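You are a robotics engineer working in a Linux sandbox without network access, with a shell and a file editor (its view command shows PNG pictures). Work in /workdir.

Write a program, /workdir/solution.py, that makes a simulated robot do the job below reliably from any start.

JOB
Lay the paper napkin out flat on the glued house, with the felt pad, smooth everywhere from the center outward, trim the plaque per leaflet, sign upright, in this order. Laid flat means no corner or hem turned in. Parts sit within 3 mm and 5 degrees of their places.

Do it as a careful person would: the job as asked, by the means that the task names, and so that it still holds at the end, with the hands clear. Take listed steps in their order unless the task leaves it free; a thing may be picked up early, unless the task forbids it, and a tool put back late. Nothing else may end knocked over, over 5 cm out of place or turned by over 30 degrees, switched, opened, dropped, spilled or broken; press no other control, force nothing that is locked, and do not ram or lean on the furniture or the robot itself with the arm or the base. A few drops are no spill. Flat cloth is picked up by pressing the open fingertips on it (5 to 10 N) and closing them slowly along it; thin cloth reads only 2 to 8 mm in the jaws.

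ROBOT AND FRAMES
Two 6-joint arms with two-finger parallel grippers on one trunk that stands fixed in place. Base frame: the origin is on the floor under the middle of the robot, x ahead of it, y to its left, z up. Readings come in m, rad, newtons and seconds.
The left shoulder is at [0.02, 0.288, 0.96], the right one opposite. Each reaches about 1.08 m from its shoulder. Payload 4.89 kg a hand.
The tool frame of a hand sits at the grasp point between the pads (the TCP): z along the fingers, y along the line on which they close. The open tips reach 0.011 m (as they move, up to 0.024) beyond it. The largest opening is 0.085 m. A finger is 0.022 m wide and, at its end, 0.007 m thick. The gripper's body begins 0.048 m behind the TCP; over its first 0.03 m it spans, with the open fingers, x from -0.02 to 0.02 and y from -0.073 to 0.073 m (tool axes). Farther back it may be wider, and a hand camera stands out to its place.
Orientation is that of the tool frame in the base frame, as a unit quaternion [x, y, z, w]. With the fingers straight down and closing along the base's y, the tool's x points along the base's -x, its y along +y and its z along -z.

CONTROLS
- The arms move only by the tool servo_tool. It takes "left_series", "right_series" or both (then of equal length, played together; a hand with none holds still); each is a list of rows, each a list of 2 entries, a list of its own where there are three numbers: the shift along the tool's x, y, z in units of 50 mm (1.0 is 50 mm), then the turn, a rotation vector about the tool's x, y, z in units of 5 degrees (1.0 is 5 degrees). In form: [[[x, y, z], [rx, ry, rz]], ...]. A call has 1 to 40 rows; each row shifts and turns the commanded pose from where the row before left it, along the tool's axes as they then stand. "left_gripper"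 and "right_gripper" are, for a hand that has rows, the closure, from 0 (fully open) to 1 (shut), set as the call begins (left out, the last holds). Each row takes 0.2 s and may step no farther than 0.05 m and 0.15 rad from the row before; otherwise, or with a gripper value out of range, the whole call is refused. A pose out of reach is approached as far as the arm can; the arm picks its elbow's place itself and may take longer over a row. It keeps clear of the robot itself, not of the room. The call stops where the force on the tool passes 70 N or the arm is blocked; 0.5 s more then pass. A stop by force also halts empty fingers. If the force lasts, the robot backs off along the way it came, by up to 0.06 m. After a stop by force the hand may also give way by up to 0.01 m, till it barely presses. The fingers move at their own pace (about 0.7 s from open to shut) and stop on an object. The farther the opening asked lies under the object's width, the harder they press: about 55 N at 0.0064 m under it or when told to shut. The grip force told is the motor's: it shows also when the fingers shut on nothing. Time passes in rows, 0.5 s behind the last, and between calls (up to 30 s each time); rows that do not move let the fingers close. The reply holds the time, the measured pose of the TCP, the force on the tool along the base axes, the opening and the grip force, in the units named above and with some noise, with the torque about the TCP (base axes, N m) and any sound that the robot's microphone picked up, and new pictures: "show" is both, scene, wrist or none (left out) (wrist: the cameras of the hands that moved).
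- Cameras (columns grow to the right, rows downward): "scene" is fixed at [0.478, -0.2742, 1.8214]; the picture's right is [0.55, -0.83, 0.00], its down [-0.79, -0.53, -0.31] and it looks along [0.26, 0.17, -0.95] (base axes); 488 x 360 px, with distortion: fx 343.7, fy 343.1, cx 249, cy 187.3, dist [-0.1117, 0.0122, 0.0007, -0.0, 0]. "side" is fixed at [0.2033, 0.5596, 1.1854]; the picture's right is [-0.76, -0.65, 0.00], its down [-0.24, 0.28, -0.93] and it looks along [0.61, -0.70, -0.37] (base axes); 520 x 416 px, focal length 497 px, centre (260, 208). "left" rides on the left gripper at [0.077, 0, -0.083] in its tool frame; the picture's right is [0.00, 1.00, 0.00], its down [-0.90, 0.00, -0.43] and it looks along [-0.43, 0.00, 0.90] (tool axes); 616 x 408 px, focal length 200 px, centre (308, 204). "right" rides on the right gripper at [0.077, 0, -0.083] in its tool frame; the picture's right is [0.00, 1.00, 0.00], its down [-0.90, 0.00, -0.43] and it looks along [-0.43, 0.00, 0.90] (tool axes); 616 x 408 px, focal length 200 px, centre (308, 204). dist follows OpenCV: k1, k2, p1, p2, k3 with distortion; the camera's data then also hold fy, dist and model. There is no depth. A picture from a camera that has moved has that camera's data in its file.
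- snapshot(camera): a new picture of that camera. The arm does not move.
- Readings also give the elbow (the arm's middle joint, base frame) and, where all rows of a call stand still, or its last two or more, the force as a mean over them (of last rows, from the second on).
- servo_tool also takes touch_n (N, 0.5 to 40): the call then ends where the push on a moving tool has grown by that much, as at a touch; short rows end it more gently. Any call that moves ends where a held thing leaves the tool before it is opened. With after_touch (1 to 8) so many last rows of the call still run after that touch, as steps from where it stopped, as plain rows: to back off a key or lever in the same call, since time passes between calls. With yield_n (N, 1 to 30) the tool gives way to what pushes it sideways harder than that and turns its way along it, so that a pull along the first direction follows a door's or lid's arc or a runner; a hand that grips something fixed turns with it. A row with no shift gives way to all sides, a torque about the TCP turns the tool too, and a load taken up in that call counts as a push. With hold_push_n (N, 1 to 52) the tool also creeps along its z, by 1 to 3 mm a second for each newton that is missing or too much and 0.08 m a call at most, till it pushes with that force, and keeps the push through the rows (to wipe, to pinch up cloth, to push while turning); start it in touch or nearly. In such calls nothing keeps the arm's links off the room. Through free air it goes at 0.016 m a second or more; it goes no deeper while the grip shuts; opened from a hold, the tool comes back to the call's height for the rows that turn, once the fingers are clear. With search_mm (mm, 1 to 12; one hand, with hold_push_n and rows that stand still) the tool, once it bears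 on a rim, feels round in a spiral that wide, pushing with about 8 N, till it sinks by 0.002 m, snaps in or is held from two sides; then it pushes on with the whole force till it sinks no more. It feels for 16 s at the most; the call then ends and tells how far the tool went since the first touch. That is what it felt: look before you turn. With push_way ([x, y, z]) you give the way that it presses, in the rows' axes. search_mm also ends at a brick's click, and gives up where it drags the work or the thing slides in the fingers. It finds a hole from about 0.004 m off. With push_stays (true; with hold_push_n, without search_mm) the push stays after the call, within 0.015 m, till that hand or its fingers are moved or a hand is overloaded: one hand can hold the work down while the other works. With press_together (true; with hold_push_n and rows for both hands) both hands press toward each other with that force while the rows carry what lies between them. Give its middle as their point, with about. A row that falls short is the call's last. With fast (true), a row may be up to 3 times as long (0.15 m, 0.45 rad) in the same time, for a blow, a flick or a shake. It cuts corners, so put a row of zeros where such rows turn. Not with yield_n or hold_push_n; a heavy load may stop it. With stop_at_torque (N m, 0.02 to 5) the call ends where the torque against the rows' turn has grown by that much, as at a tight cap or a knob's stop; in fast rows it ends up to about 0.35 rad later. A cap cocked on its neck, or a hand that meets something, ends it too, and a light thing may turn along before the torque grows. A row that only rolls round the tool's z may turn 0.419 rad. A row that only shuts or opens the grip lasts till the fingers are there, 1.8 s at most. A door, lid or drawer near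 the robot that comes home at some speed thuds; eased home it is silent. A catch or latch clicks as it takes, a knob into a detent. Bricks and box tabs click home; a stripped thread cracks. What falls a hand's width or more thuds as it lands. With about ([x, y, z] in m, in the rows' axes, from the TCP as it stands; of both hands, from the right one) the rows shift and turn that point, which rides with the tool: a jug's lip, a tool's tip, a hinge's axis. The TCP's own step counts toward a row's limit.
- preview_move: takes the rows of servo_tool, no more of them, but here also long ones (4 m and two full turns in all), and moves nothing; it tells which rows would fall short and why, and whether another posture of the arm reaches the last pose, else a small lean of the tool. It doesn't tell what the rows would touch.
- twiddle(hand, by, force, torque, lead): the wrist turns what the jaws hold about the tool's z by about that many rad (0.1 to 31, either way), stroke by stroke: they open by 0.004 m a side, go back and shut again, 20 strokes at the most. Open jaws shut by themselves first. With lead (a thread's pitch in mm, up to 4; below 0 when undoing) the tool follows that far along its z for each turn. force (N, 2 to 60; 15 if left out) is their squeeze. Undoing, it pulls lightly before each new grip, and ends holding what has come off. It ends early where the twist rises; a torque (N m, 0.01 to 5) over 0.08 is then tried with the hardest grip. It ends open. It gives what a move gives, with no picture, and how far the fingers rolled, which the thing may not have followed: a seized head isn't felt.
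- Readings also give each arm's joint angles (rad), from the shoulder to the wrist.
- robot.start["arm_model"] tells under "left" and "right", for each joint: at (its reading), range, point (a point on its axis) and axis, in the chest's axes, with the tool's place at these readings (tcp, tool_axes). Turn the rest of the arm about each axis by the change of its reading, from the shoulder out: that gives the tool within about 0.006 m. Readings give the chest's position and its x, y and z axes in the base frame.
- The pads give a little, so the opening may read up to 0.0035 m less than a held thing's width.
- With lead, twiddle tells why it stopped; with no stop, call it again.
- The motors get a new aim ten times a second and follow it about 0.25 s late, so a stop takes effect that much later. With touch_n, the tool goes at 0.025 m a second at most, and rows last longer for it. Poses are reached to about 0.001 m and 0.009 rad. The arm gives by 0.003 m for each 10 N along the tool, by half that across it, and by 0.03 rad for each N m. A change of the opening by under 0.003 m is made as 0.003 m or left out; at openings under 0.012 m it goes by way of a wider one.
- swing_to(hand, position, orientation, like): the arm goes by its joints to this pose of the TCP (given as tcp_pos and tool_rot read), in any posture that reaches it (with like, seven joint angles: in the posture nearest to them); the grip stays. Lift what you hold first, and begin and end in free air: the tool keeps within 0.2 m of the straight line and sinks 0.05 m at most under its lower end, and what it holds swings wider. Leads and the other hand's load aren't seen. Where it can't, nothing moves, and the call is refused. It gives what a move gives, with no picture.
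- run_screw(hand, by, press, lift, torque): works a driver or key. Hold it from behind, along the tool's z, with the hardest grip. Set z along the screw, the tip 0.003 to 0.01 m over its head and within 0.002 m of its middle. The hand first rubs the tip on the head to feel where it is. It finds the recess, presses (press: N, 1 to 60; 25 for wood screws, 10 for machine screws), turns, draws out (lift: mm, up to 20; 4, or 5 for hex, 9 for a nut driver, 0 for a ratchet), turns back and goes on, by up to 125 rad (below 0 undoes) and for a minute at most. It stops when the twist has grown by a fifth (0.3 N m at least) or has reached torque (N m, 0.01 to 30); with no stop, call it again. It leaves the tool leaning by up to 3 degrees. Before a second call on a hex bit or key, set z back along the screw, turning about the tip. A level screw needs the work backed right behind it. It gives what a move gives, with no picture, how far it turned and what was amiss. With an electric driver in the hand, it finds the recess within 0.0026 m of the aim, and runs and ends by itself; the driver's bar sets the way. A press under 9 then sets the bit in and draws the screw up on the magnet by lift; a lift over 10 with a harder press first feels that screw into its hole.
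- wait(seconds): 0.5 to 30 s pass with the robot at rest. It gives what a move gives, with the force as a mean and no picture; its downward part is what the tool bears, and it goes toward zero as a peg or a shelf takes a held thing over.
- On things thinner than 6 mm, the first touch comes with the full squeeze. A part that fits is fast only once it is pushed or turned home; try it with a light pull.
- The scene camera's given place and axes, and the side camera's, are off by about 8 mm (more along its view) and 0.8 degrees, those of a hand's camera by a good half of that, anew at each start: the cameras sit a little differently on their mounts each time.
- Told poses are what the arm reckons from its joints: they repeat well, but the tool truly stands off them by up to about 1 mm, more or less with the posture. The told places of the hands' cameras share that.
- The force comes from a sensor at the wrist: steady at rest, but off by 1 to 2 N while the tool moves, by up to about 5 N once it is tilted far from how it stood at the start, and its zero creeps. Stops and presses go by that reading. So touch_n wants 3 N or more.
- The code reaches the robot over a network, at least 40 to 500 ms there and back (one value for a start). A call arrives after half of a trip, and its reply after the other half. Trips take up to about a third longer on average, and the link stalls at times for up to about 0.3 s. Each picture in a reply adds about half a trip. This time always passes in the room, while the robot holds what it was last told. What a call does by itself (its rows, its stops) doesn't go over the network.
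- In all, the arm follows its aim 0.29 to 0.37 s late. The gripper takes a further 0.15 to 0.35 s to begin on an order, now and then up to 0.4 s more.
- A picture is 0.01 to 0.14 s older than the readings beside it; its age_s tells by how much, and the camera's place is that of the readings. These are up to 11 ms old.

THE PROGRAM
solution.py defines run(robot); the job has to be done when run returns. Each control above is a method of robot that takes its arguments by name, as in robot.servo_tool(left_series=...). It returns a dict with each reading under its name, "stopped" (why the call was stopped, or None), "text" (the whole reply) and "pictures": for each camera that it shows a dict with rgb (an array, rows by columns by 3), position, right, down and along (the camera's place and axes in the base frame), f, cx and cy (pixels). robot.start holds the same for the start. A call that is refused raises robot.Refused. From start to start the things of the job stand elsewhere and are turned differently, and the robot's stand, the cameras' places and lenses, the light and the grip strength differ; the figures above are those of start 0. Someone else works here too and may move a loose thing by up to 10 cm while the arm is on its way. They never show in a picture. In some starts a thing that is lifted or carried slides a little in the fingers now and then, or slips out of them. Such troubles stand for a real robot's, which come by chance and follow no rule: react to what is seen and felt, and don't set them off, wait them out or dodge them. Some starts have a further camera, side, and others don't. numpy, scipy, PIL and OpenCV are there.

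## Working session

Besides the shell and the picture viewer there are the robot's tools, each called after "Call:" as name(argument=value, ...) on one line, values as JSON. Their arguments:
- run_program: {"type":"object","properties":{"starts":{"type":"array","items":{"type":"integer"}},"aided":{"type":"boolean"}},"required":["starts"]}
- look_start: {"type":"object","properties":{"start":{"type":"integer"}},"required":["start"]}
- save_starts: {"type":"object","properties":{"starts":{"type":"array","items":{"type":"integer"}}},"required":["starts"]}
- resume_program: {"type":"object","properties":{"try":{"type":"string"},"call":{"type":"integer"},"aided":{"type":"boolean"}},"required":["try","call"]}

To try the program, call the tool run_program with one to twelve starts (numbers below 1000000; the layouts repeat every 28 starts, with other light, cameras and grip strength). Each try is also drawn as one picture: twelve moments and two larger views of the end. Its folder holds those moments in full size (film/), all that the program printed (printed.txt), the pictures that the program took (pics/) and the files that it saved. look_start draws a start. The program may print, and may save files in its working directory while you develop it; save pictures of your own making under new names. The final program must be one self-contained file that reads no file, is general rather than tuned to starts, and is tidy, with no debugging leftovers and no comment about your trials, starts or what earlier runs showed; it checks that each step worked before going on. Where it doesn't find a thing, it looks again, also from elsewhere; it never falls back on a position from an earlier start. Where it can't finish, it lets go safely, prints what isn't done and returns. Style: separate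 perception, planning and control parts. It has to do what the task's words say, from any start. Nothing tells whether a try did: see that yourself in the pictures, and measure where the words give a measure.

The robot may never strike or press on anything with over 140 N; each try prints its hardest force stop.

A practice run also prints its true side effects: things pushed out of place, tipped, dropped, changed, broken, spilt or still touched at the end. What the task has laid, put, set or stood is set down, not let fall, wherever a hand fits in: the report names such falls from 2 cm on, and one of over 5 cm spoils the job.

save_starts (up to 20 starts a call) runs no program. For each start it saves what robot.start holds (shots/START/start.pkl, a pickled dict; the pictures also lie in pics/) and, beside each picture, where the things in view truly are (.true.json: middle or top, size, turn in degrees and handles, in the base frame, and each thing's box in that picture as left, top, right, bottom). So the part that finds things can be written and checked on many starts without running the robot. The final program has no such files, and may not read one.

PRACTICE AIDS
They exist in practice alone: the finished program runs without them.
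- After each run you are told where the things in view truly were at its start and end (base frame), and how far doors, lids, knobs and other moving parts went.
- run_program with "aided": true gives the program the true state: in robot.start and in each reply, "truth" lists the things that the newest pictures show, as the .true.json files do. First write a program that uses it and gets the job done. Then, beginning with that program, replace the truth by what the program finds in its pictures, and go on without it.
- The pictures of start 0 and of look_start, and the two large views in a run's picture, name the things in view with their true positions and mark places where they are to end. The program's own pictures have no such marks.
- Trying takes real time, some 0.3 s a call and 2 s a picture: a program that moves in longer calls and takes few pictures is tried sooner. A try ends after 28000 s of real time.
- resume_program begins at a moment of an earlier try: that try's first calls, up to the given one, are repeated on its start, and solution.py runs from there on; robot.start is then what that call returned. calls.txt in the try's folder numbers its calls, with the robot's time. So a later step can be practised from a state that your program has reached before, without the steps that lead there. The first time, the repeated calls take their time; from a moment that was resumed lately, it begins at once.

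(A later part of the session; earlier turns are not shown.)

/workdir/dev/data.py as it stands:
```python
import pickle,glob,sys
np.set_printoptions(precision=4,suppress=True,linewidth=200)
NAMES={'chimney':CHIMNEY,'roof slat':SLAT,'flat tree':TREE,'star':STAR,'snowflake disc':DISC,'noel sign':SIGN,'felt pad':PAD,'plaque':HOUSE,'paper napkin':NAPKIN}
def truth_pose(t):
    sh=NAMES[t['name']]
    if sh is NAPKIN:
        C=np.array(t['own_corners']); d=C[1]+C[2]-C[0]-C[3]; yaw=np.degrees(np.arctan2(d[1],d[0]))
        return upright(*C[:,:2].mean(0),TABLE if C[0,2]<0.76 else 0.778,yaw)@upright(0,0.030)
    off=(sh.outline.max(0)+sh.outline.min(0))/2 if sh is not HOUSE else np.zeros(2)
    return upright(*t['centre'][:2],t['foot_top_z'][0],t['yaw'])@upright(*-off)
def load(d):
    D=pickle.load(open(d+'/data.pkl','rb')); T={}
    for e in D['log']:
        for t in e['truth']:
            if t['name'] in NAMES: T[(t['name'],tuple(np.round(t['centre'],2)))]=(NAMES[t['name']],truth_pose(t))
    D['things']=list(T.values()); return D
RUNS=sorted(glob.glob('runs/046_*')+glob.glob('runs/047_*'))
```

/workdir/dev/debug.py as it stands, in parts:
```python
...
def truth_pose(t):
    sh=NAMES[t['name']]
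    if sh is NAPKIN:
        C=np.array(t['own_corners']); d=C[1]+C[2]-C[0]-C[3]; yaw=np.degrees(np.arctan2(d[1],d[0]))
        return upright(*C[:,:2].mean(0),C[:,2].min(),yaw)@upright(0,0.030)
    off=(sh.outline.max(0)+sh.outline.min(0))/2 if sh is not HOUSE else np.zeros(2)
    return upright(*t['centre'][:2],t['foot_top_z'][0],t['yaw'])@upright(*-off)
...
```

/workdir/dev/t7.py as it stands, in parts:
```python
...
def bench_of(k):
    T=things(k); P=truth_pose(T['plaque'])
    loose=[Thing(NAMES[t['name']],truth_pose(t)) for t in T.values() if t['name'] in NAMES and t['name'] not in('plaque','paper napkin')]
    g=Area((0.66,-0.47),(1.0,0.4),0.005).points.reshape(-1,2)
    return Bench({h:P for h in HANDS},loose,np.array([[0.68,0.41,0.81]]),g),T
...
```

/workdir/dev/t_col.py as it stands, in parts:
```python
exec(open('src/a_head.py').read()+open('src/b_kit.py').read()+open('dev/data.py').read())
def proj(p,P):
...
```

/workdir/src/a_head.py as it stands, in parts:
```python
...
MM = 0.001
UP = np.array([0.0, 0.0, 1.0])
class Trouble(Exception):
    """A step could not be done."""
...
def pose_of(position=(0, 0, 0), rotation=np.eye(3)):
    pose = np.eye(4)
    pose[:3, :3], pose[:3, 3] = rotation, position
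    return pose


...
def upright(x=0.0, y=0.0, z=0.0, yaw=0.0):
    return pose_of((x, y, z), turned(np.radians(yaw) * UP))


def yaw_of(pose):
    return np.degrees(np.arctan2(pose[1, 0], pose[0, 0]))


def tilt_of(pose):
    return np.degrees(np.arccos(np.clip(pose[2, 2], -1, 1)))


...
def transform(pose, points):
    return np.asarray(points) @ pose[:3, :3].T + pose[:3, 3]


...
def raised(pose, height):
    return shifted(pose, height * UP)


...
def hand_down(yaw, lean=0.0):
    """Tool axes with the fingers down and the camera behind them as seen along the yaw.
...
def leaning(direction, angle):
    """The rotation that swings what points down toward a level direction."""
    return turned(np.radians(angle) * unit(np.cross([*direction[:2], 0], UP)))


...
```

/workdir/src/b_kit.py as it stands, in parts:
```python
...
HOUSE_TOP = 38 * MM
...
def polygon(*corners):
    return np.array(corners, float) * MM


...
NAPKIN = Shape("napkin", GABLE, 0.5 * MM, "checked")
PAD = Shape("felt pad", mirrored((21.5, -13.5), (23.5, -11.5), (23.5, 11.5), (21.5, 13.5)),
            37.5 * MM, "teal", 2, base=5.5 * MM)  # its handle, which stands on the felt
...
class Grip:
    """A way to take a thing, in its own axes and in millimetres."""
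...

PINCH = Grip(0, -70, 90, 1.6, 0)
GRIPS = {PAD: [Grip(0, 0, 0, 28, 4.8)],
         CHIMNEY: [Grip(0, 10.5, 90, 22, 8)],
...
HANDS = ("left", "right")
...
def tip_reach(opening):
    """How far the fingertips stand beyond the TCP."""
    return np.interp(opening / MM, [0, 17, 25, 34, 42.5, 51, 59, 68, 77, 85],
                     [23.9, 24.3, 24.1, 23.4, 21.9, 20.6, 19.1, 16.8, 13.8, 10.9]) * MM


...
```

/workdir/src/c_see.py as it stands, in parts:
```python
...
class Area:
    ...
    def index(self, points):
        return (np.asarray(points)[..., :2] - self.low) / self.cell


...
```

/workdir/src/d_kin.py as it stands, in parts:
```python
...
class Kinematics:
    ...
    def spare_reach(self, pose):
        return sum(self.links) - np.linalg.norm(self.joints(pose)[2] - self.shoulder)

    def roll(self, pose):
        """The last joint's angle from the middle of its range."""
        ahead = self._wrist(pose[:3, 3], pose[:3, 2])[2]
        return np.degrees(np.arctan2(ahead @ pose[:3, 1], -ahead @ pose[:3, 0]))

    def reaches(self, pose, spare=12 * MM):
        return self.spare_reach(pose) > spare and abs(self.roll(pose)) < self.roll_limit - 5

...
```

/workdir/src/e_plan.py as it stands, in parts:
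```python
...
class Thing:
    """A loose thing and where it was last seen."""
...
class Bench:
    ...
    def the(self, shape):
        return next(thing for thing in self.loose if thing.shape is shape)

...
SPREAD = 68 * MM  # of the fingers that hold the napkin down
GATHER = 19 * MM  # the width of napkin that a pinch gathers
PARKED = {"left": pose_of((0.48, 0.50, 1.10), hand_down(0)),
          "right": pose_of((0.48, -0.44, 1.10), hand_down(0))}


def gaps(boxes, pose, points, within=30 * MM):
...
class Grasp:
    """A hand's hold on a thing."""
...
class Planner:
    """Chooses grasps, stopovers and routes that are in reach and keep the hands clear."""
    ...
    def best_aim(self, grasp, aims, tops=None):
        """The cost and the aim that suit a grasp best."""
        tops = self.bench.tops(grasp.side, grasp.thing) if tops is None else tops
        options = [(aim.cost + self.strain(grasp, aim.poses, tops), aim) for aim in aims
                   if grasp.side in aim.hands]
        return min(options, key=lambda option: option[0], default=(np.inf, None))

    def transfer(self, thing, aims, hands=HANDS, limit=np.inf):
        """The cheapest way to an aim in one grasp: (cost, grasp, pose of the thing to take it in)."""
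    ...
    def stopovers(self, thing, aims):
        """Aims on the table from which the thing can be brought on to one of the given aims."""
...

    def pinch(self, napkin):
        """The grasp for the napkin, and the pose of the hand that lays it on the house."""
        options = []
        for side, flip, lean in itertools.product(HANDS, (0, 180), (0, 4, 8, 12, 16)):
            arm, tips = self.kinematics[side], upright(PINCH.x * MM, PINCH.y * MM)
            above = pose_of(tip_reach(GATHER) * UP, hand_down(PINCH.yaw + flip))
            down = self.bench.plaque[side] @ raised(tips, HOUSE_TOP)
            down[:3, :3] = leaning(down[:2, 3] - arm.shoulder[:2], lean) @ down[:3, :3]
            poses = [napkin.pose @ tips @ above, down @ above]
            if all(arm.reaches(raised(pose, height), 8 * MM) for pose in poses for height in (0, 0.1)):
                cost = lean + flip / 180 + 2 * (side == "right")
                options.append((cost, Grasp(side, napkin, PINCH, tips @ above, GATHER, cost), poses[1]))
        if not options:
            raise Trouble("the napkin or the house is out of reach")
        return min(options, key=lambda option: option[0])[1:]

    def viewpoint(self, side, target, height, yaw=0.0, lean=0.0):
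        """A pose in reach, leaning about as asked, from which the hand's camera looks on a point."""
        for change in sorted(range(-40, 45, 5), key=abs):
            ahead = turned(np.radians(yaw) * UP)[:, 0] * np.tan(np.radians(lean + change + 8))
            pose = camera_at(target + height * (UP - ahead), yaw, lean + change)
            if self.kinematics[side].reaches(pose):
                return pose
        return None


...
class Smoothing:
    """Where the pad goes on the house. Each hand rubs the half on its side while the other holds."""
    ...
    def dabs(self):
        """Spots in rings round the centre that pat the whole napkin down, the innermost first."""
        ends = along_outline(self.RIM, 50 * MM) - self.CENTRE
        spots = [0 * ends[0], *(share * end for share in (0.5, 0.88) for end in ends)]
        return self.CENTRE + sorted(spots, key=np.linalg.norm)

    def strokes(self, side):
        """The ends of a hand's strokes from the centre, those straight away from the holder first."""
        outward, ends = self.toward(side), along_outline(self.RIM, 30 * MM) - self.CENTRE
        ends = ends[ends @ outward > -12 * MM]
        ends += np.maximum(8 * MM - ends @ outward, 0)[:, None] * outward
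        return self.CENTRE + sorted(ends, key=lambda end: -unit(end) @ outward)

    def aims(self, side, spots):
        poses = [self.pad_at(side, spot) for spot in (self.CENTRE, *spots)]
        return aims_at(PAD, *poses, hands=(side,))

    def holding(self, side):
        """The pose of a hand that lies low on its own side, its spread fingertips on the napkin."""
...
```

```bash
cd /workdir && cat src/h_paper.py src/i_trim.py; for f in dev/mk.sh dev/mkx.sh dev/debug.py dev/x_base.py dev/x_lay.py dev/x_dab.py dev/run_paper.py dev/run_parts.py dev/nap.py dev/show.py; do echo "=== $f"; cat $f; done
```

```text
class Paperer:
    """Lays the napkin on the house and smooths it."""

    def __init__(self, hands):
        self.hands, self.bench, self.planner = hands, hands.bench, hands.planner
        self.napkin = self.bench.the(NAPKIN)
        self.pad = self.bench.the(PAD)

    def lay(self):
        for _ in range(4):
            view = self.hands.locate(self.napkin, "left")
            self.print = Print(view, self.napkin.pose)
            grasp, down = self.planner.pinch(self.napkin)
            arm = self.hands.alone(grasp.side)
            if self.pinch_up(arm, grasp):
                break
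        else:
            raise Trouble("the napkin could not be picked up")
        arm.rise(0.116, 0.1)
        note("lifted", arm.opening, arm.look() and napkin_truth())
        arm.move(raised(down, arm.pose[2, 3] - down[2, 3]), 0.1)
        note("over", arm.opening, arm.look() and napkin_truth())
        arm.move(raised(down, 10 * MM), 0.05, within=0.7 * MM)
        note("low", arm.opening, arm.look() and napkin_truth())
        arm.feel_to(raised(down, -10 * MM), 3)
        arm.press(4, 0.6)
        arm.grasp = None
        for opening in (GATHER / 2, GATHER):
            arm.press(4, 0.6, opening=opening)
        arm.rise(48 * MM, 0.05)
        self.bench.loose.remove(self.napkin)
        self.inspect(arm.side)

    def inspect(self, side):
        """Measures how the napkin lies on the house: its pose in the plaque's axes."""
        plaque, view = self.hands.follow_plaque(side)
        fit = self.print.find(view, raised(plaque, HOUSE_TOP))
        self.lies = inverse(raised(plaque, HOUSE_TOP)) @ fit.pose
        note("PRINT", "%.2f flaw %.2f" % (fit.support, self.print.flaw(view, fit.pose)), brief(self.lies))

    @property
    def misfit(self):
        """How far the napkin's worst corner is from that of the house."""
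        return np.linalg.norm(transform(self.lies, NAPKIN.corners) - NAPKIN.corners, axis=1).max()

    def true_up(self, arm, plan):
        """Shifts the napkin under the pad till it matches the house."""
        for _ in range(3):
            if self.misfit < 2.5 * MM:
                return
            self.bring_over(arm, plan, [])
            plaque, end = self.bench.plaque[arm.side], self.hand_at(arm, plan, plan.CENTRE)
            start = plaque @ self.lies @ inverse(plaque) @ end
            self.touch_down(arm, start, 4)
            state = feel(arm, start)
            arm.press_along(4, arm.rows_to(end @ inverse(start) @ arm.pose, 0.004) + [STILL] * 2)
            note("shift", state, feel(arm, end), arm.reading("finger_force"))
            arm.rise(25 * MM)
            self.inspect(arm.side)

    def touch_down(self, arm, pose, force, hop=25 * MM):
        arm.move(raised(pose, hop), 0.1)
        arm.move(raised(pose, 3 * MM), 0.05)
        arm.press(force, 1.4)

    def pinch_up(self, arm, grasp):
        """Gathers a fold of the napkin between the fingertips; tells whether they have it."""
        self.hands.travel(arm, raised(self.napkin.pose @ grasp.tool, 45 * MM), GATHER, 0.15)
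        for height in (9 * MM, 6 * MM):
            if not self.hands.still_there(arm, self.napkin):
                return False
            arm.move(raised(self.napkin.pose @ grasp.tool, height), 0.05, within=0.7 * MM)
        arm.feel_to(raised(self.napkin.pose @ grasp.tool, -10 * MM), 3)
        arm.press(5, 1.2)
        for opening in (GATHER * 2 / 3, GATHER / 3, 0):
            arm.press(5, 0.6, opening=opening)
        arm.grasp = grasp
        note("pinch", arm.side, arm.opening, feel(arm, self.napkin.pose @ grasp.tool))
        if not arm.holds:
            self.hands.let_go(arm, grasp)
        return arm.grasp is not None

    def smooth(self):
        plan = Smoothing(self.bench)
        arm = self.hands.fetch(self.pad, plan.aims("left", [*plan.strokes("left"), *plan.dabs()]))
        self.home = self.pad.pose
        self.true_up(arm, plan)
        self.pat_down(arm, plan)
        self.inspect(arm.side)
        self.true_up(arm, plan)
        self.rub_half(arm, plan)
        aims = plan.aims("right", plan.strokes("right"))
        self.hands.set_down(arm, self.planner.stopovers(self.pad, aims))
        self.inspect(arm.side)
        arm = self.hands.fetch(self.pad, aims)
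        self.rub_half(arm, plan)
        aims = aims_at(PAD, self.home)
        if self.planner.best_aim(arm.grasp, aims)[0] > 3:
            self.hands.set_down(arm, self.planner.stopovers(self.pad, aims))
            arm = self.hands.fetch(self.pad, aims)
        self.hands.set_down(arm, aims)
        self.inspect(arm.side)

    def hand_at(self, arm, plan, spot):
        """The pose of the hand when the pad in it rests on a spot of the house."""
        poses = [plan.pad_at(arm.side, spot) @ turn @ arm.grasp.tool for turn in PAD.turns]
        return min(poses, key=lambda pose: angle_between(pose, arm.pose))

    def bring_over(self, arm, plan, spots):
        aim = self.planner.best_aim(arm.grasp, plan.aims(arm.side, spots))[1]
        self.hands.travel(arm, raised(aim.poses[0] @ arm.grasp.tool, HOVER), speed=0.12)
        self.hands.check_hold(arm)

    def pat_down(self, arm, plan):
        self.bring_over(arm, plan, plan.dabs())
        for spot in plan.dabs():
            down = self.hand_at(arm, plan, spot)
            self.touch_down(arm, down, 7)
            note("dab", spot / MM, feel(arm, down), arm.reading("finger_force"))
            arm.rise(25 * MM)

    def rub_half(self, arm, plan):
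        holder, ends = self.hands.arms[other_hand(arm.side)], plan.strokes(arm.side)
        self.bring_over(arm, plan, ends)
        aside = raised(self.hand_at(arm, plan, plan.CENTRE + 0.08 * plan.toward(arm.side)), HOVER)
        arm.move(aside, 0.1)
        hold = plan.holding(holder.side)
        self.hands.travel(holder, raised(hold, HOVER), SPREAD, 0.15)
        holder.move(raised(hold, 7 * MM), 0.05, within=1 * MM)
        holder.feel_to(raised(hold, -10 * MM), 4)
        holder.press(6, 1.0, push_stays=True)
        note("hold", feel(holder, hold), holder.look() and napkin_truth())
        for end in ends:
            down = self.hand_at(arm, plan, plan.CENTRE)
            self.touch_down(arm, down, 4, 15 * MM)
            way = self.hand_at(arm, plan, end) - down
            arm.press_along(4, arm.rows_to(shifted(arm.pose, way[:3, 3]), 0.022))
            state = feel(arm, self.hand_at(arm, plan, end))
            arm.rise(15 * MM)
            note("stroke", end / MM, state, arm.reading("finger_force"), np.array(holder.reading("ft_force")), holder.look() and napkin_truth())
        arm.move(aside, 0.1)
        holder.rise(HOVER, 0.05)
        self.hands.park(holder.side)


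class Trimmer:
    """Pushes the trimmings onto their pegs."""

    def __init__(self, hands):
        self.hands, self.bench, self.planner = hands, hands.bench, hands.planner

    def aims(self, shape, place, side="left"):
        return aims_at(shape, self.bench.plaque[side] @ place)

    def fit(self, shape, place):
        aims = self.aims(shape, place)
        things = [thing for thing in self.bench.loose if thing.shape is shape]
        thing = min(things, key=lambda thing: self.planner.transfer(thing, aims)[0])
        arm = self.hands.fetch(thing, aims)
        grasp = arm.grasp
        for _ in range(3):
            if self.insert(arm, place):
                break
        self.hands.let_go(arm, grasp)
        self.bench.loose.remove(thing)
        self.bench.fitted.append((shape, place))
        view = self.hands.follow_plaque(arm.side)[1]
        fit = fit_pose([(shape, np.eye(4))], self.bench.plaque[arm.side] @ place, [view], searches=(4, 2, 2))
        note("FITTED", shape.name, "%.2f" % fit.support, brief(inverse(self.bench.plaque[arm.side] @ place) @ fit.pose), truth_place(shape, place))

    def seat(self, arm, place):
        """The pose of the hand when the part in it is home."""
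        cost, aim = self.planner.best_aim(arm.grasp, self.aims(arm.grasp.thing.shape, place, arm.side))
        return aim.poses[0] @ arm.grasp.tool

    def insert(self, arm, place):
        grasp = arm.grasp
        beside = self.planner.way_in(grasp.thing.shape, place) @ place
        self.hands.travel(arm, raised(self.seat(arm, beside), HOVER), speed=0.12)
        self.hands.check_hold(arm)
        seat = self.seat(arm, place)
        arm.move(raised(self.seat(arm, beside), HOVER - 4 * MM), 0.03, within=1 * MM)
        if arm.feel_to(raised(self.seat(arm, beside), PEG_HEIGHT + 5 * MM), 4, 0.02):
            note("bump", feel(arm, seat))
            return False
        arm.move(raised(seat, PEG_HEIGHT + 4 * MM), 0.02, within=0.5 * MM)
        over = feel(arm, seat)
        arm.feel_to(seat, 4)
        touch = feel(arm, seat)
        arm.press(12, 1.6)
        note("over", over, "touch", touch, "press", feel(arm, seat))
        if arm.pose[2, 3] > seat[2, 3] + 4 * MM:
            arm.press(12, 1, search_mm=4)
            note("search", feel(arm, seat))
        if arm.pose[2, 3] > seat[2, 3] + 4 * MM:
            return False
        arm.press(3, 1.0)
        return True


=== dev/mk.sh
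#!/bin/bash
# mk.sh MAIN : development build
cd /workdir && cat src/[a-y]_*.py $1 dev/debug.py > solution.py && python3 -c "import solution" && echo built
=== dev/mkx.sh
#!/bin/bash
cd /workdir && cat src/[a-f]_*.py dev/starts.py "$@" dev/debug.py > solution.py && cat >> solution.py <<'EOT'
_init=Eye.__init__
EOT
python3 -c "import solution" && echo built; date
=== dev/debug.py
import pickle
np.set_printoptions(precision=1,suppress=True,linewidth=200)
TRUTH={}; LOG=[]; CLOCK=[0]; NOTES=open('notes.txt','w')
NAMES={'chimney':CHIMNEY,'roof slat':SLAT,'flat tree':TREE,'star':STAR,'snowflake disc':DISC,'noel sign':SIGN,'felt pad':PAD,'plaque':HOUSE,'paper napkin':NAPKIN}
def note(*a): print('%4.0f p%d'%(CLOCK[0],len(LOG)),*a,file=NOTES,flush=True)
def brief(d): return '(%.1f %.1f %.1f | %.1f %.1f %.1f)'%(*d[:3,3]*1e3,*np.degrees(turn_of(d)))
def truth_pose(t):
    sh=NAMES[t['name']]
    if sh is NAPKIN:
        C=np.array(t['own_corners']); d=C[1]+C[2]-C[0]-C[3]; yaw=np.degrees(np.arctan2(d[1],d[0]))
        return upright(*C[:,:2].mean(0),C[:,2].min(),yaw)@upright(0,0.030)
    off=(sh.outline.max(0)+sh.outline.min(0))/2 if sh is not HOUSE else np.zeros(2)
    return upright(*t['centre'][:2],t['foot_top_z'][0],t['yaw'])@upright(*-off)
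def truth_error(shape,pose):
    T=[t for t in TRUTH.get('now',[]) if NAMES.get(t['name']) is shape]
    if not T: return ''
    t=min(T,key=lambda t:distance(truth_pose(t),pose)); d=inverse(truth_pose(t))@pose; per=360/shape.symmetry
    return '[%.1f %.1f %.1f yaw%.1f tilt%s]'%(*(pose-truth_pose(t))[:3,3]*1e3,(yaw_of(d)+per/2)%per-per/2,t.get('tilt'))
def truth_place(shape,place):
    return truth_error(shape,truth_pose(TRUTH['plaque'])@place) if 'plaque' in TRUTH else ''
def napkin_truth():
    T=[t for t in TRUTH.get('now',[]) if t['name']=='paper napkin']
    if not T or 'plaque' not in TRUTH: return ''
    t=T[0]; P=truth_pose(TRUTH['plaque']); Q=transform(inverse(P),t['own_corners'])*1e3; d=inverse(P)@truth_pose(t)
    return 'nap d%s rot%.0f L%s z%s top%.0f open%s'%(d[:2,3]*1e3,yaw_of(d),np.round(np.linalg.norm(Q-np.roll(Q,-1,0),axis=1)-108).astype(int),np.round(Q[:,2]-38).astype(int),t['top_z']*1e3-778,t['lies_open'])
def feel(arm,seat):
    r=arm.link.readings; snd=[l for l in r['text'].split('\n') if 'sound' in l or 'click' in l or 'heard' in l]
    return '%s rot%.1f F%s %s'%((arm.pose-seat)[:3,3]*1e3,angle_between(arm.pose,seat),np.array(arm.reading('ft_force')),snd or '')
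class Spy:
    def __init__(s,r): s.r=r; s.start=r.start; s.Refused=r.Refused; s.see(r.start)
    def see(s,r):
        if r.get('truth'):
            TRUTH['now']=r['truth']
            for t in r['truth']:
                if t['name']=='plaque': TRUTH['plaque']=t
        CLOCK[0]=r.get('clock',CLOCK[0]); return r
    def snapshot(s,**k): return s.see(s.r.snapshot(**k))
    def servo_tool(s,**k):
        r=s.see(s.r.servo_tool(**k))
        if r['stopped'] and 'as much as' not in r['stopped']: note('STOP',r['stopped'])
        if 'thud' in r['text']: note('THUD')
        return r
_look=Arm.look
def look(self):
    v=_look(self); LOG.append(dict(side=self.side,rgb=cv2.imencode('.png',v.rgb.astype(np.uint8))[1],told=v.told,f=v.focal,c=v.centre,opening=v.opening,truth=TRUTH.get('now'),eye=self.eye.__dict__,
        held=self.grasp and (self.grasp.thing.shape.name,self.grasp.tool.copy()))); return v
Arm.look=look
_run=run
def run(robot):
    try: _run(Spy(robot))
    finally: pickle.dump(LOG,open('log.pkl','wb'))
=== dev/x_base.py
def true_of(name): return [truth_pose(t) for t in TRUTH['now'] if t['name']==name][0]
def lay_now(arm,P,v=70,w=19*MM,turn=4,back=4):
    nap=true_of('paper napkin'); nap[2,3]=TABLE
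    hold=upright(0,v*MM)@pose_of(tip_reach(w)*UP,hand_down(90))
    arm.move(raised(nap@hold,.08),opening=w); arm.move(raised(nap@hold,.009),0.05,within=.7*MM); arm.move(raised(nap@hold,.006),0.05,within=.7*MM)
    arm.feel_to(raised(nap@hold,-.01),3); arm.press(5,1.2)
    for o in (w*2/3,w/3,0): arm.press(5,0.6,opening=o)
    at=lambda dy,dz: P@upright(0,(dy-back)*MM,HOUSE_TOP+dz*MM)@hold@upright(yaw=turn)
    arm.rise(0.16,0.1); arm.move(at(-110,120),0.1); arm.move(at(-110,105),.05); arm.move(at(-25,18),.05); arm.move(at(0,8),.05,within=.7*MM)
    arm.feel_to(at(0,-10),3); arm.press(4,0.6)
    for o in (w/2,w): arm.press(4,0.6,opening=o)
    arm.rise(0.08,0.05)
def take_pad(arm,T,lean,tips,hard):
    T=T.copy(); T[2,3]=TABLE; T=T if T[0,0]>0 else T@upright(yaw=180)
    axes=hand_down(0,lean); low=axes@[11*MM*np.sign(lean),0,tip_reach(28*MM)]
    goal=T@pose_of(np.array([0,0,tips*MM])-low,axes)
    arm.move(raised(goal,.09),opening=48*MM); arm.move(raised(goal,.012),0.08); arm.move(goal,0.02,within=.6*MM)
    if hard: arm.set_opening(26*MM)
    else: arm.close_gently(28*MM)
    tool=inverse(T)@arm.pose; arm.rise(.09,.08); return tool
def tilts(arm,goal):
    d=np.degrees(turn_of(arm.pose@inverse(goal))); return 'tilt%5.2f%5.2f z%4.1f F%s T%s f%.0f'%(d[0],d[1],(arm.pose-goal)[2,3]*1e3,np.array(arm.reading('ft_force')),np.round(np.array(arm.reading('wrist_torque'))[:2]*100).astype(int),arm.reading('finger_force'))
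def nap_off():
    return np.linalg.norm((inverse(truth_pose(TRUTH['plaque']))@true_of('paper napkin'))[:2,3])
=== dev/x_lay.py
DRAG=[(-110,105),(-25,18),(0,8)]
VAR={1:dict(v=64,path=DRAG),
     3:dict(v=64,path=DRAG,free=1),
     4:dict(v=68,path=DRAG),
     5:dict(v=68,path=DRAG,free=1),
     6:dict(v=72,path=DRAG),
     8:dict(v=60,path=DRAG),
     12:dict(v=64,path=DRAG,yaw=9),
     13:dict(v=64,path=DRAG,yaw=-9)}
def lay_try(robot,v,path,w=19,u=0,N=5,speed=0.05,free=0,yaw=0,turn=0):
    link=Link(robot); arm,cam=Arm(link,'left'),Arm(link,'right')
    nap=[truth_pose(t) for t in TRUTH['now'] if t['name']=='paper napkin'][0]; nap[2,3]=TABLE
    P=truth_pose(TRUTH['plaque']); w*=MM
    cam.move(pose_of((P[0,3]-.02,P[1,3]-0.22,1.0),hand_down(0))); cam.move(pose_of((P[0,3],P[1,3]-0.22,0.88),hand_down(-90,-80)))
    hold=upright(u*MM,v*MM)@pose_of(tip_reach(w)*UP,hand_down(90+yaw))
    arm.move(raised(nap@hold,.08),opening=w); arm.move(raised(nap@hold,.009),0.05,within=.7*MM); arm.move(raised(nap@hold,.006),0.05,within=.7*MM)
    arm.feel_to(raised(nap@hold,-.01),3); arm.press(N,1.2)
    for o in (w*2/3,w/3,0): arm.press(N,0.6,opening=o)
    arm.look(); d=inverse(nap)@[truth_pose(t) for t in TRUTH['now'] if t['name']=='paper napkin'][0]
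    note('pinch',arm.opening,brief(d),napkin_truth()[-48:])
    at=lambda dy,dz: P@upright(0,dy*MM,HOUSE_TOP+dz*MM)@hold@upright(yaw=-turn)
    arm.rise(0.16,0.1); arm.move(raised(at(*path[0]),0.015),0.1)
    for k,p in enumerate(path):
        arm.move(at(*p),speed,within=3*MM if k<len(path)-1 else .7*MM)
        if k<len(path)-1: cam.look()
    note('low',arm.look() and napkin_truth())
    arm.feel_to(at(0,-10),3); arm.press(4,0.6)
    if free: arm.rise(2*MM,0.01); arm.set_opening(w)
    else:
        for o in (w/2,w): arm.press(4,0.6,opening=o)
    arm.rise(0.06,0.05); cam.look(); arm.set_opening(FULL_OPENING)
    note('FREE',arm.look() and napkin_truth())
def run(robot):
    k=which(robot); note(k,{a:b for a,b in VAR[k].items() if a!='path'}); lay_try(robot,**VAR[k])
=== dev/x_dab.py
VAR={3:dict(lean=16,tips=10,hard=1,N=4),5:dict(lean=0,tips=10,hard=1,N=4),13:dict(lean=16,tips=14,hard=0,N=2.5)}
def dab_try(robot,lean,tips,hard,N):
    link=Link(robot); arm,cam=Arm(link,'left'),Arm(link,'right'); P=truth_pose(TRUTH['plaque']); T=true_of('felt pad')
    cam.move(pose_of((P[0,3]-.02,P[1,3]-0.22,1.0),hand_down(0))); cam.move(pose_of((P[0,3],P[1,3]-0.22,0.88),hand_down(-90,-80)))
    lay_now(arm,P); note('laid',cam.look() and napkin_truth())
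    tool=take_pad(arm,T,lean,tips,hard)
    plan=Smoothing(Bench({s:P for s in HANDS},[],None,None))
    arm.move(raised(plan.pad_at('left',plan.CENTRE)@tool,.05),.12)
    for spot in plan.dabs():
        goal=plan.pad_at('left',spot)@tool
        arm.move(raised(goal,.015),.1); arm.move(raised(goal,.003),.05); arm.press(N,1.4); s=tilts(arm,goal); arm.rise(.015)
        note(spot/MM,s,cam.look() and napkin_truth()[4:-8])
        if nap_off()>.02: break
def run(robot):
    k=which(robot); note(k,VAR[k]); dab_try(robot,**VAR[k])
=== dev/run_paper.py
def run(robot):
    hands=Hands(robot); hands.survey()
    p=Paperer(hands); p.lay(); p.smooth()
    for side in HANDS: hands.park(side)
=== dev/run_parts.py
def run(robot):
    hands=Hands(robot); hands.survey()
    note([(t.shape.name[:4],(t.pose[:2,3]*100).round().tolist()) for t in hands.bench.loose])
    tr=Trimmer(hands)
    for shape,place in PLACES: tr.fit(shape,place)
    for side in HANDS: hands.park(side)
=== dev/nap.py
exec(open('/workdir/dev/lib.py').read())
# nap.py cols RUN:p,p,p RUN:p ... : the house top seen from above
area=Area((-.075,-.1),(.075,.1),0.5*MM); ims=[]
for a in sys.argv[2:]:
    r,ps=a.split(':'); V=logviews(r)
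    for p in map(int,ps.split(',')):
        v=V[p-1 if p>0 else p]; T=[truth_pose(t) for t in v.truth if t['name']=='plaque'][0]
        im=sample(v.rgb,v.pixels_of(area,T@upright(z=.0385)))[...,::-1].astype(np.uint8).copy()
        cv2.polylines(im,[np.int32(area.index(GABLE))],True,(255,0,255),1); im=im[::-1].copy()
        cv2.putText(im,'%s p%d'%(r,p),(3,14),0,0.45,(0,255,0),1); ims.append(im)
sheet(ims,int(sys.argv[1]))
=== dev/show.py
exec(open('/workdir/dev/lib.py').read())
V=logviews(sys.argv[1]); ims=[]
for p in map(int,sys.argv[3:]):
    v=V[p-1]; th=[(SHAPES[v.held[0]],v.tool@inverse(v.held[1]))] if v.held else []
    im=overlay(v,th,1,False); cv2.putText(im,'p%d'%p,(5,20),0,0.6,(0,255,0),2); ims.append(im)
sheet(ims,int(sys.argv[2]))
```

View /workdir/start0/pics/000_scene.png

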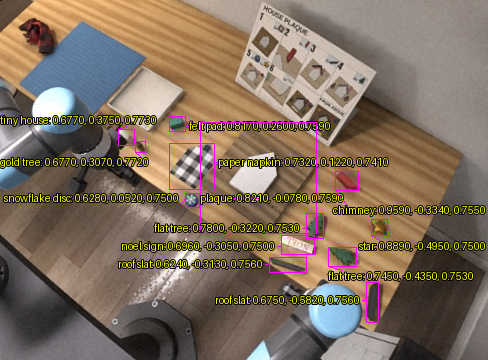

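```bash
cd /workdir && cat dev/t9.py dev/t7.py dev/lib.py dev/starts.py | cut -c1-260; ls runs | tail -8
```

```text
exec(open('dev/t7.py').read().split("if __name__")[0])
for k in range(28):
    B,T=bench_of(k); pl=Planner(B,K); t=time.time()
    g,d=pl.pinch(Thing(NAPKIN,truth_pose(T['paper napkin']))); out='pinch %s %.0f'%(g.side,g.cost)
    sm=Smoothing(B); pad=B.the(PAD)
    L=sm.aims('left',[*sm.strokes('left'),*sm.dabs()]); c,g,p=pl.transfer(pad,L); out+=' L %.1f'%c
    st=pl.stopovers(pad,L); out+=' (%.1f)'%pl.transfer(pad,st)[0]
    st=pl.stopovers(pad,sm.aims('right',sm.strokes('right'))); out+=' R %.1f'%min([a.cost for a in st],default=99)
    if g: out+=' put %.1f'%pl.best_aim(g,st)[0]
    print(k,out,[K[h].reaches(sm.holding(h)) for h in HANDS],'%.1fs'%(time.time()-t))
    if k in(0,2): print((sm.strokes('left')*1e3).round().tolist(),(sm.strokes('right')*1e3).round().tolist(),len(sm.dabs()))
exec(open('dev/lib.py').read())
sys.path.insert(0,'tools'); from truth import things
S=load(RUNS[0])['start']; K={h:Kinematics(S['arm_model'][h],np.array(S['chest position'])) for h in HANDS}
def bench_of(k):
    T=things(k); P=truth_pose(T['plaque'])
    loose=[Thing(NAMES[t['name']],truth_pose(t)) for t in T.values() if t['name'] in NAMES and t['name'] not in('plaque','paper napkin')]
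    g=Area((0.66,-0.47),(1.0,0.4),0.005).points.reshape(-1,2)
    return Bench({h:P for h in HANDS},loose,np.array([[0.68,0.41,0.81]]),g),T
if __name__=='__main__':
  for k in range(28):
    B,T=bench_of(k); pl=Planner(B,K); out=[]; t=time.time()
    for sh,place in PLACES:
        aims=aims_at(sh,B.plaque['left']@place)
        c,g,p=min((pl.transfer(th,aims) for th in B.loose if th.shape is sh),key=lambda o:o[0])
        s=''
        if c>3.5:
            th=[th for th in B.loose if th.shape is sh][0]
            c2,g2,p2=pl.transfer(th,pl.stopovers(th,aims)); s='(via %.1f)'%c2
            g=g or g2
        out.append('%s%s%+d %.1f%s'%(sh.name[:2],g.side[0].upper(),round(np.degrees(np.arcsin(-g.tool[2,0]))),c,s) if g else 'NONE '+sh.name)
        B.loose.remove(g.thing if g else th); B.fitted.append((sh,place))
    print(k,' | '.join(out),'%.1fs'%(time.time()-t))
import glob as _g
exec(''.join(open(f).read() for f in sorted(_g.glob('/workdir/src/[a-e]_*.py')))+open('/workdir/dev/data.py').read())
import time
def mkviews(D):
    eyes={}; V=[]
    for e in D['log']:
        h=e['side']
        if h not in eyes: eyes[h]=Eye(inverse(e['tool'])@camera_pose(e['picture']))
        v=View(e['picture'],eyes[h],e['opening']); v.tag=e['tag']; v.side=h; V.append(v)
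    for h in eyes: eyes[h].wood=table_tint([v for v in V if v.side==h and v.tag=='survey'])
    return eyes,V
def err(shape,p,T):
    d=inverse(T)@p; per=360/shape.symmetry
    return d[:2,3]*1e3,(yaw_of(d)+per/2)%per-per/2
def calibrated(D,show=False):
    eyes,V=mkviews(D); P={}; I=np.eye(4)
    f=sightings(HOUSE,[v for v in V if v.tag=='survey'],WORKTOP,count=2)[0]
    for h in HANDS:
        g=fit_pose([(HOUSE,I)],f.pose,[v for v in V if v.side==h and v.tag=='calib'],searches=(16,8,4,2),calibrate=True)
        g=fit_pose([(HOUSE,I),(BOARD,I)],g.pose,[v for v in V if v.side==h and v.tag in('calib','survey')],searches=(4,2,2),calibrate=True)
        P[h]=g.pose; T=[T for s,T in D['things'] if s is HOUSE][0]
        if show: print(h,eyes[h].wood.round(2),'%.2f %.2f'%(f.support,g.support),'cam',(eyes[h].error[:3,3]*1e3).round(1),np.degrees(turn_of(eyes[h].error)).round(2),'house',np.round(g.pose[:2,3]*1e3-T[:2,3]*1e3,1),'%.2f'%err(HOUSE,g.pose,T)[1])
    return eyes,V,P
def cached(d):
    import os
    if not os.path.exists(d+'/cal.pkl'):
        D=load(d); eyes,V,P=calibrated(D); pickle.dump(({h:eyes[h].error for h in eyes},P),open(d+'/cal.pkl','wb'))
    D=load(d); eyes,V=mkviews(D); E,P=pickle.load(open(d+'/cal.pkl','rb'))
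    for h in eyes: eyes[h].error=E[h]
    return D,eyes,V,P
def overlay(v,things,s=2,mask=True):
    im=cv2.resize(v.rgb[...,::-1].astype(np.uint8),None,fx=s,fy=s,interpolation=cv2.INTER_CUBIC); cl=v.clear()
    if mask:
        c,_=cv2.findContours(cv2.resize(v.clear(0),None,fx=s,fy=s,interpolation=cv2.INTER_NEAREST),cv2.RETR_LIST,cv2.CHAIN_APPROX_NONE); cv2.drawContours(im,c,-1,(0,255,255),1)
    for sh,T in things:
        for p in contour(sh,T,v,cl)[1]: cv2.circle(im,tuple(np.round((p*s-0.5)*16).astype(int)),12,(255,0,255),-1,shift=4)
    return im
def sheet(ims,cols,name='v/a.png'):
    H=max(i.shape[0] for i in ims); W=max(i.shape[1] for i in ims); M=np.zeros((-(-len(ims)//cols)*H,cols*W,3),np.uint8)
    for k,i in enumerate(ims): M[k//cols*H:k//cols*H+i.shape[0],k%cols*W:k%cols*W+i.shape[1]]=i if i.ndim==3 else i[...,None]
    cv2.imwrite('/workdir/'+name,M)
SHAPES={s.name:s for s in NAMES.values()}
def logviews(d):
    V=[]
    for e in pickle.load(open(glob.glob('/workdir/runs/'+d)[0]+'/log.pkl','rb')):
        v=View.__new__(View); t=e['told']
        View.__init__(v,dict(rgb=cv2.imdecode(e['rgb'],1),position=t[:3,3],right=t[:3,0],down=t[:3,1],along=t[:3,2],f=e['f'],cx=e['c'][0],cy=e['c'][1]),Eye(**e['eye']),e['opening'])
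        v.side=e['side']; v.truth=e['truth']; v.held=e['held']; V.append(v)
    return V
STARTS={0: [0.5456, 0.1327, 1.0717, 0.5386, -0.3914, 1.0105], 1: [0.5345, 0.1692, 1.0472, 0.6507, -0.3131, 1.0518], 2: [0.5256, 0.1951, 1.0916, 0.5409, -0.3109, 1.0657], 3: [0.5403, 0.1484, 1.0711, 0.5771, -0.3435, 1.0983], 4: [0.5808, 0.1268, 1.1026, 0.5111, 
def which(robot):
    v=np.r_[robot.start['left_tcp_pos'],robot.start['right_tcp_pos']]
    return min(STARTS,key=lambda k:np.abs(v-STARTS[k]).sum())
052_start4
052_start5
052_start6
052_start8
053_start3
054_start13
054_start3
054_start5
```

```bash
cd /workdir && python3 - <<'E'
import re
p='src/e_plan.py'; s=open(p).read()
a=s.index('    def pinch(self, napkin):'); b=s.index('    def viewpoint(')
s=s[:a]+'''    def pinch(self, napkin):
        """The grasp for the napkin, and the poses of the hand that draw it onto the house."""
        tips = tip_reach(GATHER) * UP
        tool = upright(0, PINCH.y * MM) @ pose_of(tips, hand_down(PINCH.yaw))
        options = []
        for side, lean in itertools.product(HANDS, range(-12, 25, 2)):
            arm, axes = self.kinematics[side], hand_down(PINCH.yaw - TWIST, lean)
            hand = pose_of(11 * MM * abs(axes[2, 0]) * UP - axes @ tips, axes)
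            way = [self.bench.plaque[side] @ upright(0, PINCH.y * MM + y, HOUSE_TOP + z) @ hand for y, z in DRAG]
            poses = [napkin.pose @ tool, raised(napkin.pose @ tool, HANG), *way, raised(way[-1], 0.06)]
            if all(arm.reaches(pose, 8 * MM) for pose in poses):
                options.append((abs(lean) + (side == "right"), side, way))
        if not options:
            raise Trouble("the napkin or the house is out of reach")
        cost, side, way = min(options, key=lambda option: option[0])
        return Grasp(side, napkin, PINCH, tool, GATHER, cost), way

'''+s[b:]
s=s.replace('''GATHER = 19 * MM  # the width of napkin that a pinch gathers
''','''GATHER = 19 * MM  # the width of napkin that a pinch gathers
TWIST = 4         # by which the napkin turns as it is gathered
HANG = 0.16       # the height at which it hangs free
DRAG = polygon((-114, 120), (-114, 105), (-29, 18), (-4, 8))  # the pinch's way along and over the house
''')
open(p,'w').write(s)
p='src/b_kit.py'; s=open(p).read()
s=s.replace('PINCH = Grip(0, -70, 90, 1.6, 0)','PINCH = Grip(0, 70, 90, 1.6, 0)').replace('GRIPS = {PAD: [Grip(0, 0, 0, 28, 4.8)]','GRIPS = {PAD: [Grip(0, 0, 0, 28, 10)]')
open(p,'w').write(s)
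E
cat > dev/t9.py <<'E'
exec(open('dev/t7.py').read().split("if __name__")[0])
lean=lambda g: np.degrees(np.arcsin(-g.tool[2,0]))
for k in range(28):
    B,T=bench_of(k); pl=Planner(B,K); P=B.plaque['left']; N=truth_pose(T['paper napkin'])
    g,d=pl.pinch(Thing(NAPKIN,N)); out='P %.2f %.2f %4.0f N %.2f %.2f %3.0f pinch %s %.0f'%(*P[:2,3],yaw_of(P),*N[:2,3],yaw_of(N),g.side[0],g.cost)
    sm=Smoothing(B); pad=B.the(PAD)
    L=sm.aims('left',[*sm.strokes('left'),*sm.dabs()]); c,g,p=pl.transfer(pad,L); out+=' L %.1f'%c+(' lean %.0f'%lean(g) if g else '')
    st=pl.stopovers(pad,L); out+=' (%.1f)'%pl.transfer(pad,st)[0]
    st=pl.stopovers(pad,sm.aims('right',sm.strokes('right'))); out+=' R %.1f'%min([a.cost for a in st],default=99)
    if g: out+=' put %.1f'%pl.best_aim(g,st)[0]
    print(k,out,all(K[h].reaches(sm.holding(h)) for h in HANDS))
E
python3 dev/t9.py
```

```text
0 P 0.82 -0.08  -92 N 0.75 0.12 -90 pinch l 16 L 2.4 lean -24 (2.4) R 0.0 put 0.0 True
1 P 0.81 -0.00  -95 N 0.75 0.22 -90 pinch l 4 L 0.7 lean 8 (0.7) R 0.6 put 0.6 True
2 P 0.86 0.02    2 N 0.75 0.22 -90 pinch l 12 L 2.5 lean -24 (2.5) R 1.6 put 1.6 True
3 P 0.78 0.01  -89 N 0.75 0.22 -90 pinch l 0 L 0.0 lean -0 (0.0) R 0.0 put 0.0 True
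4 P 0.81 -0.00  -91 N 0.75 0.22 -90 pinch l 4 L 0.7 lean 8 (0.7) R 0.7 put 0.7 True
5 P 0.77 0.01  -92 N 0.75 0.22 -90 pinch l 0 L 0.0 lean -0 (0.0) R 0.0 put 0.0 True
6 P 0.79 0.02  -91 N 0.75 0.22 -90 pinch l 0 L 0.0 lean -0 (0.0) R 0.7 put 0.7 TrueTraceback (most recent call last):
  File "/workdir/dev/t9.py", line 5, in <module>
    g,d=pl.pinch(Thing(NAPKIN,N)); out='P %.2f %.2f %4.0f N %.2f %.2f %3.0f pinch %s %.0f'%(*P[:2,3],yaw_of(P),*N[:2,3],yaw_of(N),g.side[0],g.cost)
        ~~~~~~~~^^^^^^^^^^^^^^^^^
  File "<string>", line 1005, in pinch
Trouble: the napkin or the house is out of reach
```

```bash
cd /workdir && python3 - <<'E'
p='src/e_plan.py'; s=open(p).read()
a=s.index('    def pinch(self, napkin):'); b=s.index('    def viewpoint(')
s=s[:a]+'''    def pinch(self, napkin):
        """The grasp for the napkin, and the poses of the hand that draw it onto the house."""
        tips = tip_reach(GATHER) * UP
        tool = upright(0, PINCH.y * MM) @ pose_of(tips, hand_down(PINCH.yaw))
        options = []
        for side, lean, cant in itertools.product(HANDS, range(-12, 25, 2), range(-12, 13)):
            arm = self.kinematics[side]
            axes = leaning((1, 0), cant) @ hand_down(PINCH.yaw - TWIST, lean)
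            hand = pose_of(11 * MM * abs(axes[2, 0]) * UP - axes @ tips, axes)
            way = [self.bench.plaque[side] @ upright(0, PINCH.y * MM + y, HOUSE_TOP + z) @ hand
                   for y, z in DRAG]
            if all(arm.reaches(pose, 6 * MM) for pose in (raised(napkin.pose @ tool, HANG), way[-1])):
                options.append((abs(lean) + 3 * abs(cant) + (side == "right"), side, way))
        if not options:
            raise Trouble("the napkin or the house is out of reach")
        cost, side, way = min(options, key=lambda option: option[0])
        way = [self.within_reach(side, pose, tips) for pose in way]
        return Grasp(side, napkin, PINCH, tool, GATHER, cost), way

    def within_reach(self, side, pose, pivot):
        """The pose, leaning away from the shoulder about a point of the tool as far as need be."""
        arm, pivot = self.kinematics[side], transform(pose, pivot)
        for lean in range(40):
            swing = leaning(pivot - arm.shoulder, lean)
            leant = pose_of(pivot - swing @ pivot, swing) @ pose
            if arm.spare_reach(leant) > 6 * MM:
                break
        return leant

'''+s[b:]
open(p,'w').write(s)
p='dev/t9.py'; s=open(p).read()
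s=s.replace("g.side[0],g.cost)","g.side[0],g.cost)+' lean%.0f cant%.0f'%(np.degrees(np.arcsin(-d[-1][2,0])),np.degrees(np.arcsin(d[-1][2,1])))+str([round(180-tilt_of(p)) for p in d])+' roll%.0f'%K[g.side].roll(d[0])")
open(p,'w').write(s)
E
python3 dev/t9.py
```

```text
0 P 0.82 -0.08  -92 N 0.75 0.12 -90 pinch l 14 lean14 cant0[14, 14, 14, 14] roll-21 L 2.4 lean -24 (2.4) R 0.0 put 0.0 True
1 P 0.81 -0.00  -95 N 0.75 0.22 -90 pinch l 2 lean2 cant0[2, 2, 2, 2] roll-12 L 0.7 lean 8 (0.7) R 0.6 put 0.6 True
2 P 0.86 0.02    2 N 0.75 0.22 -90 pinch l 0 lean-0 cant0[5, 4, 0, 0] roll-109 L 2.5 lean -24 (2.5) R 1.6 put 1.6 True
3 P 0.78 0.01  -89 N 0.75 0.22 -90 pinch l 0 lean-0 cant0[0, 0, 0, 0] roll-18 L 0.0 lean -0 (0.0) R 0.0 put 0.0 True
4 P 0.81 -0.00  -91 N 0.75 0.22 -90 pinch l 2 lean2 cant0[2, 2, 2, 2] roll-17 L 0.7 lean 8 (0.7) R 0.7 put 0.7 True
5 P 0.77 0.01  -92 N 0.75 0.22 -90 pinch l 0 lean-0 cant0[0, 0, 0, 0] roll-16 L 0.0 lean -0 (0.0) R 0.0 put 0.0 True
6 P 0.79 0.02  -91 N 0.75 0.22 -90 pinch l 0 lean-0 cant0[0, 0, 0, 0] roll-15 L 0.0 lean -0 (0.0) R 0.7 put 0.7 True
7 P 0.83 -0.11    2 N 0.80 0.12 -90 pinch l 0 lean-0 cant0[14, 13, 0, 0] roll-116 L 5.1 lean -40 (5.1) R 0.0 put 0.0 True
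8 P 0.79 0.00  -90 N 0.75 0.22 -90 pinch l 0 lean-0 cant0[0, 0, 0, 0] roll-18 L 0.0 lean -0 (0.0) R 0.0 put 0.0 True
9 P 0.85 -0.00  176 N 0.75 0.22 -90 pinch l 6 lean6 cant0[6, 6, 6, 6] roll83 L 1.7 lean 16 (1.7) R 1.3 put 1.3 True
10 P 0.83 -0.01   86 N 0.75 0.22 -90 pinch l 0 lean-0 cant0[5, 5, 0, 0] roll169 L 1.7 lean 16 (1.7) R 0.7 put 0.7 True
11 P 0.79 -0.04  -89 N 0.75 0.17 -90 pinch l 2 lean2 cant0[2, 2, 2, 2] roll-22 L 0.6 lean -8 (0.6) R 0.0 put 0.0 True
12 P 0.80 0.01  -94 N 0.75 0.22 -90 pinch l 0 lean-0 cant0[0, 0, 0, 0] roll-13 L 0.0 lean -0 (0.0) R 0.0 put 0.0 True
13 P 0.78 0.01  -86 N 0.75 0.22 -90 pinch l 0 lean-0 cant0[0, 0, 0, 0] roll-21 L 0.0 lean -0 (0.0) R 0.0 put 0.0 True
14 P 0.84 -0.03  -88 N 0.80 0.17 -90 pinch l 12 lean12 cant0[12, 12, 12, 12] roll-21 L 1.3 lean -16 (1.3) R 1.7 put 1.7 True
15 P 0.86 -0.04  -90 N 0.80 0.17 -90 pinch l 16 lean16 cant0[16, 16, 16, 16] roll-20 L inf (2.4) R 1.7 True
16 P 0.79 0.02  -90 N 0.75 0.22 -90 pinch l 0 lean-0 cant0[0, 0, 0, 0] roll-16 L 0.0 lean -0 (0.0) R 0.7 put 0.7 True
17 P 0.77 -0.03  -86 N 0.75 0.17 -90 pinch l 0 lean-0 cant0[0, 0, 0, 0] roll-25 L 0.0 lean -0 (0.0) R 0.0 put 0.0 True
18 P 0.79 0.00  -92 N 0.75 0.22 -90 pinch l 0 lean-0 cant0[0, 0, 0, 0] roll-16 L 0.0 lean -0 (0.0) R 0.0 put 0.0 True
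19 P 0.82 0.00  -89 N 0.75 0.22 -90 pinch l 2 lean2 cant0[2, 2, 2, 2] roll-18 L 0.7 lean 8 (0.7) R 0.7 put 0.7 True
20 P 0.82 0.01  -90 N 0.75 0.22 -90 pinch l 2 lean2 cant0[2, 2, 2, 2] roll-16 L 0.7 lean 8 (0.7) R 0.7 put 0.7 True
21 P 0.80 0.01   85 N 0.75 0.22 -90 pinch l 0 lean-0 cant0[0, 0, 0, 0] roll170 L 0.7 lean 8 (0.7) R 0.5 put 0.5 True
22 P 0.78 0.01  -90 N 0.75 0.22 -90 pinch l 0 lean-0 cant0[0, 0, 0, 0] roll-18 L 0.0 lean -0 (0.0) R 0.0 put 0.0 True
23 P 0.80 -0.00  -85 N 0.75 0.22 -90 pinch l 0 lean-0 cant0[0, 0, 0, 0] roll-23 L 0.0 lean -0 (0.0) R 0.7 put 0.7 True
24 P 0.79 -0.04  -85 N 0.75 0.17 -90 pinch l 0 lean-0 cant0[0, 0, 0, 0] roll-26 L 0.4 lean -8 (0.4) R 0.0 put 0.0 True
25 P 0.85 -0.04  -90 N 0.75 0.17 -90 pinch l 16 lean16 cant0[16, 16, 16, 16] roll-20 L 2.4 lean -24 (2.4) R 1.7 put 1.7 True
26 P 0.82 -0.01  -88 N 0.75 0.22 -90 pinch l 4 lean4 cant0[4, 4, 4, 4] roll-20 L 1.7 lean 16 (1.4) R 0.7 put 0.7 True
27 P 0.80 -0.00  -95 N 0.75 0.22 -90 pinch l 0 lean-0 cant0[0, 0, 0, 0] roll-13 L 0.7 lean 8 (0.7) R 0.0 put 0.0 True
```

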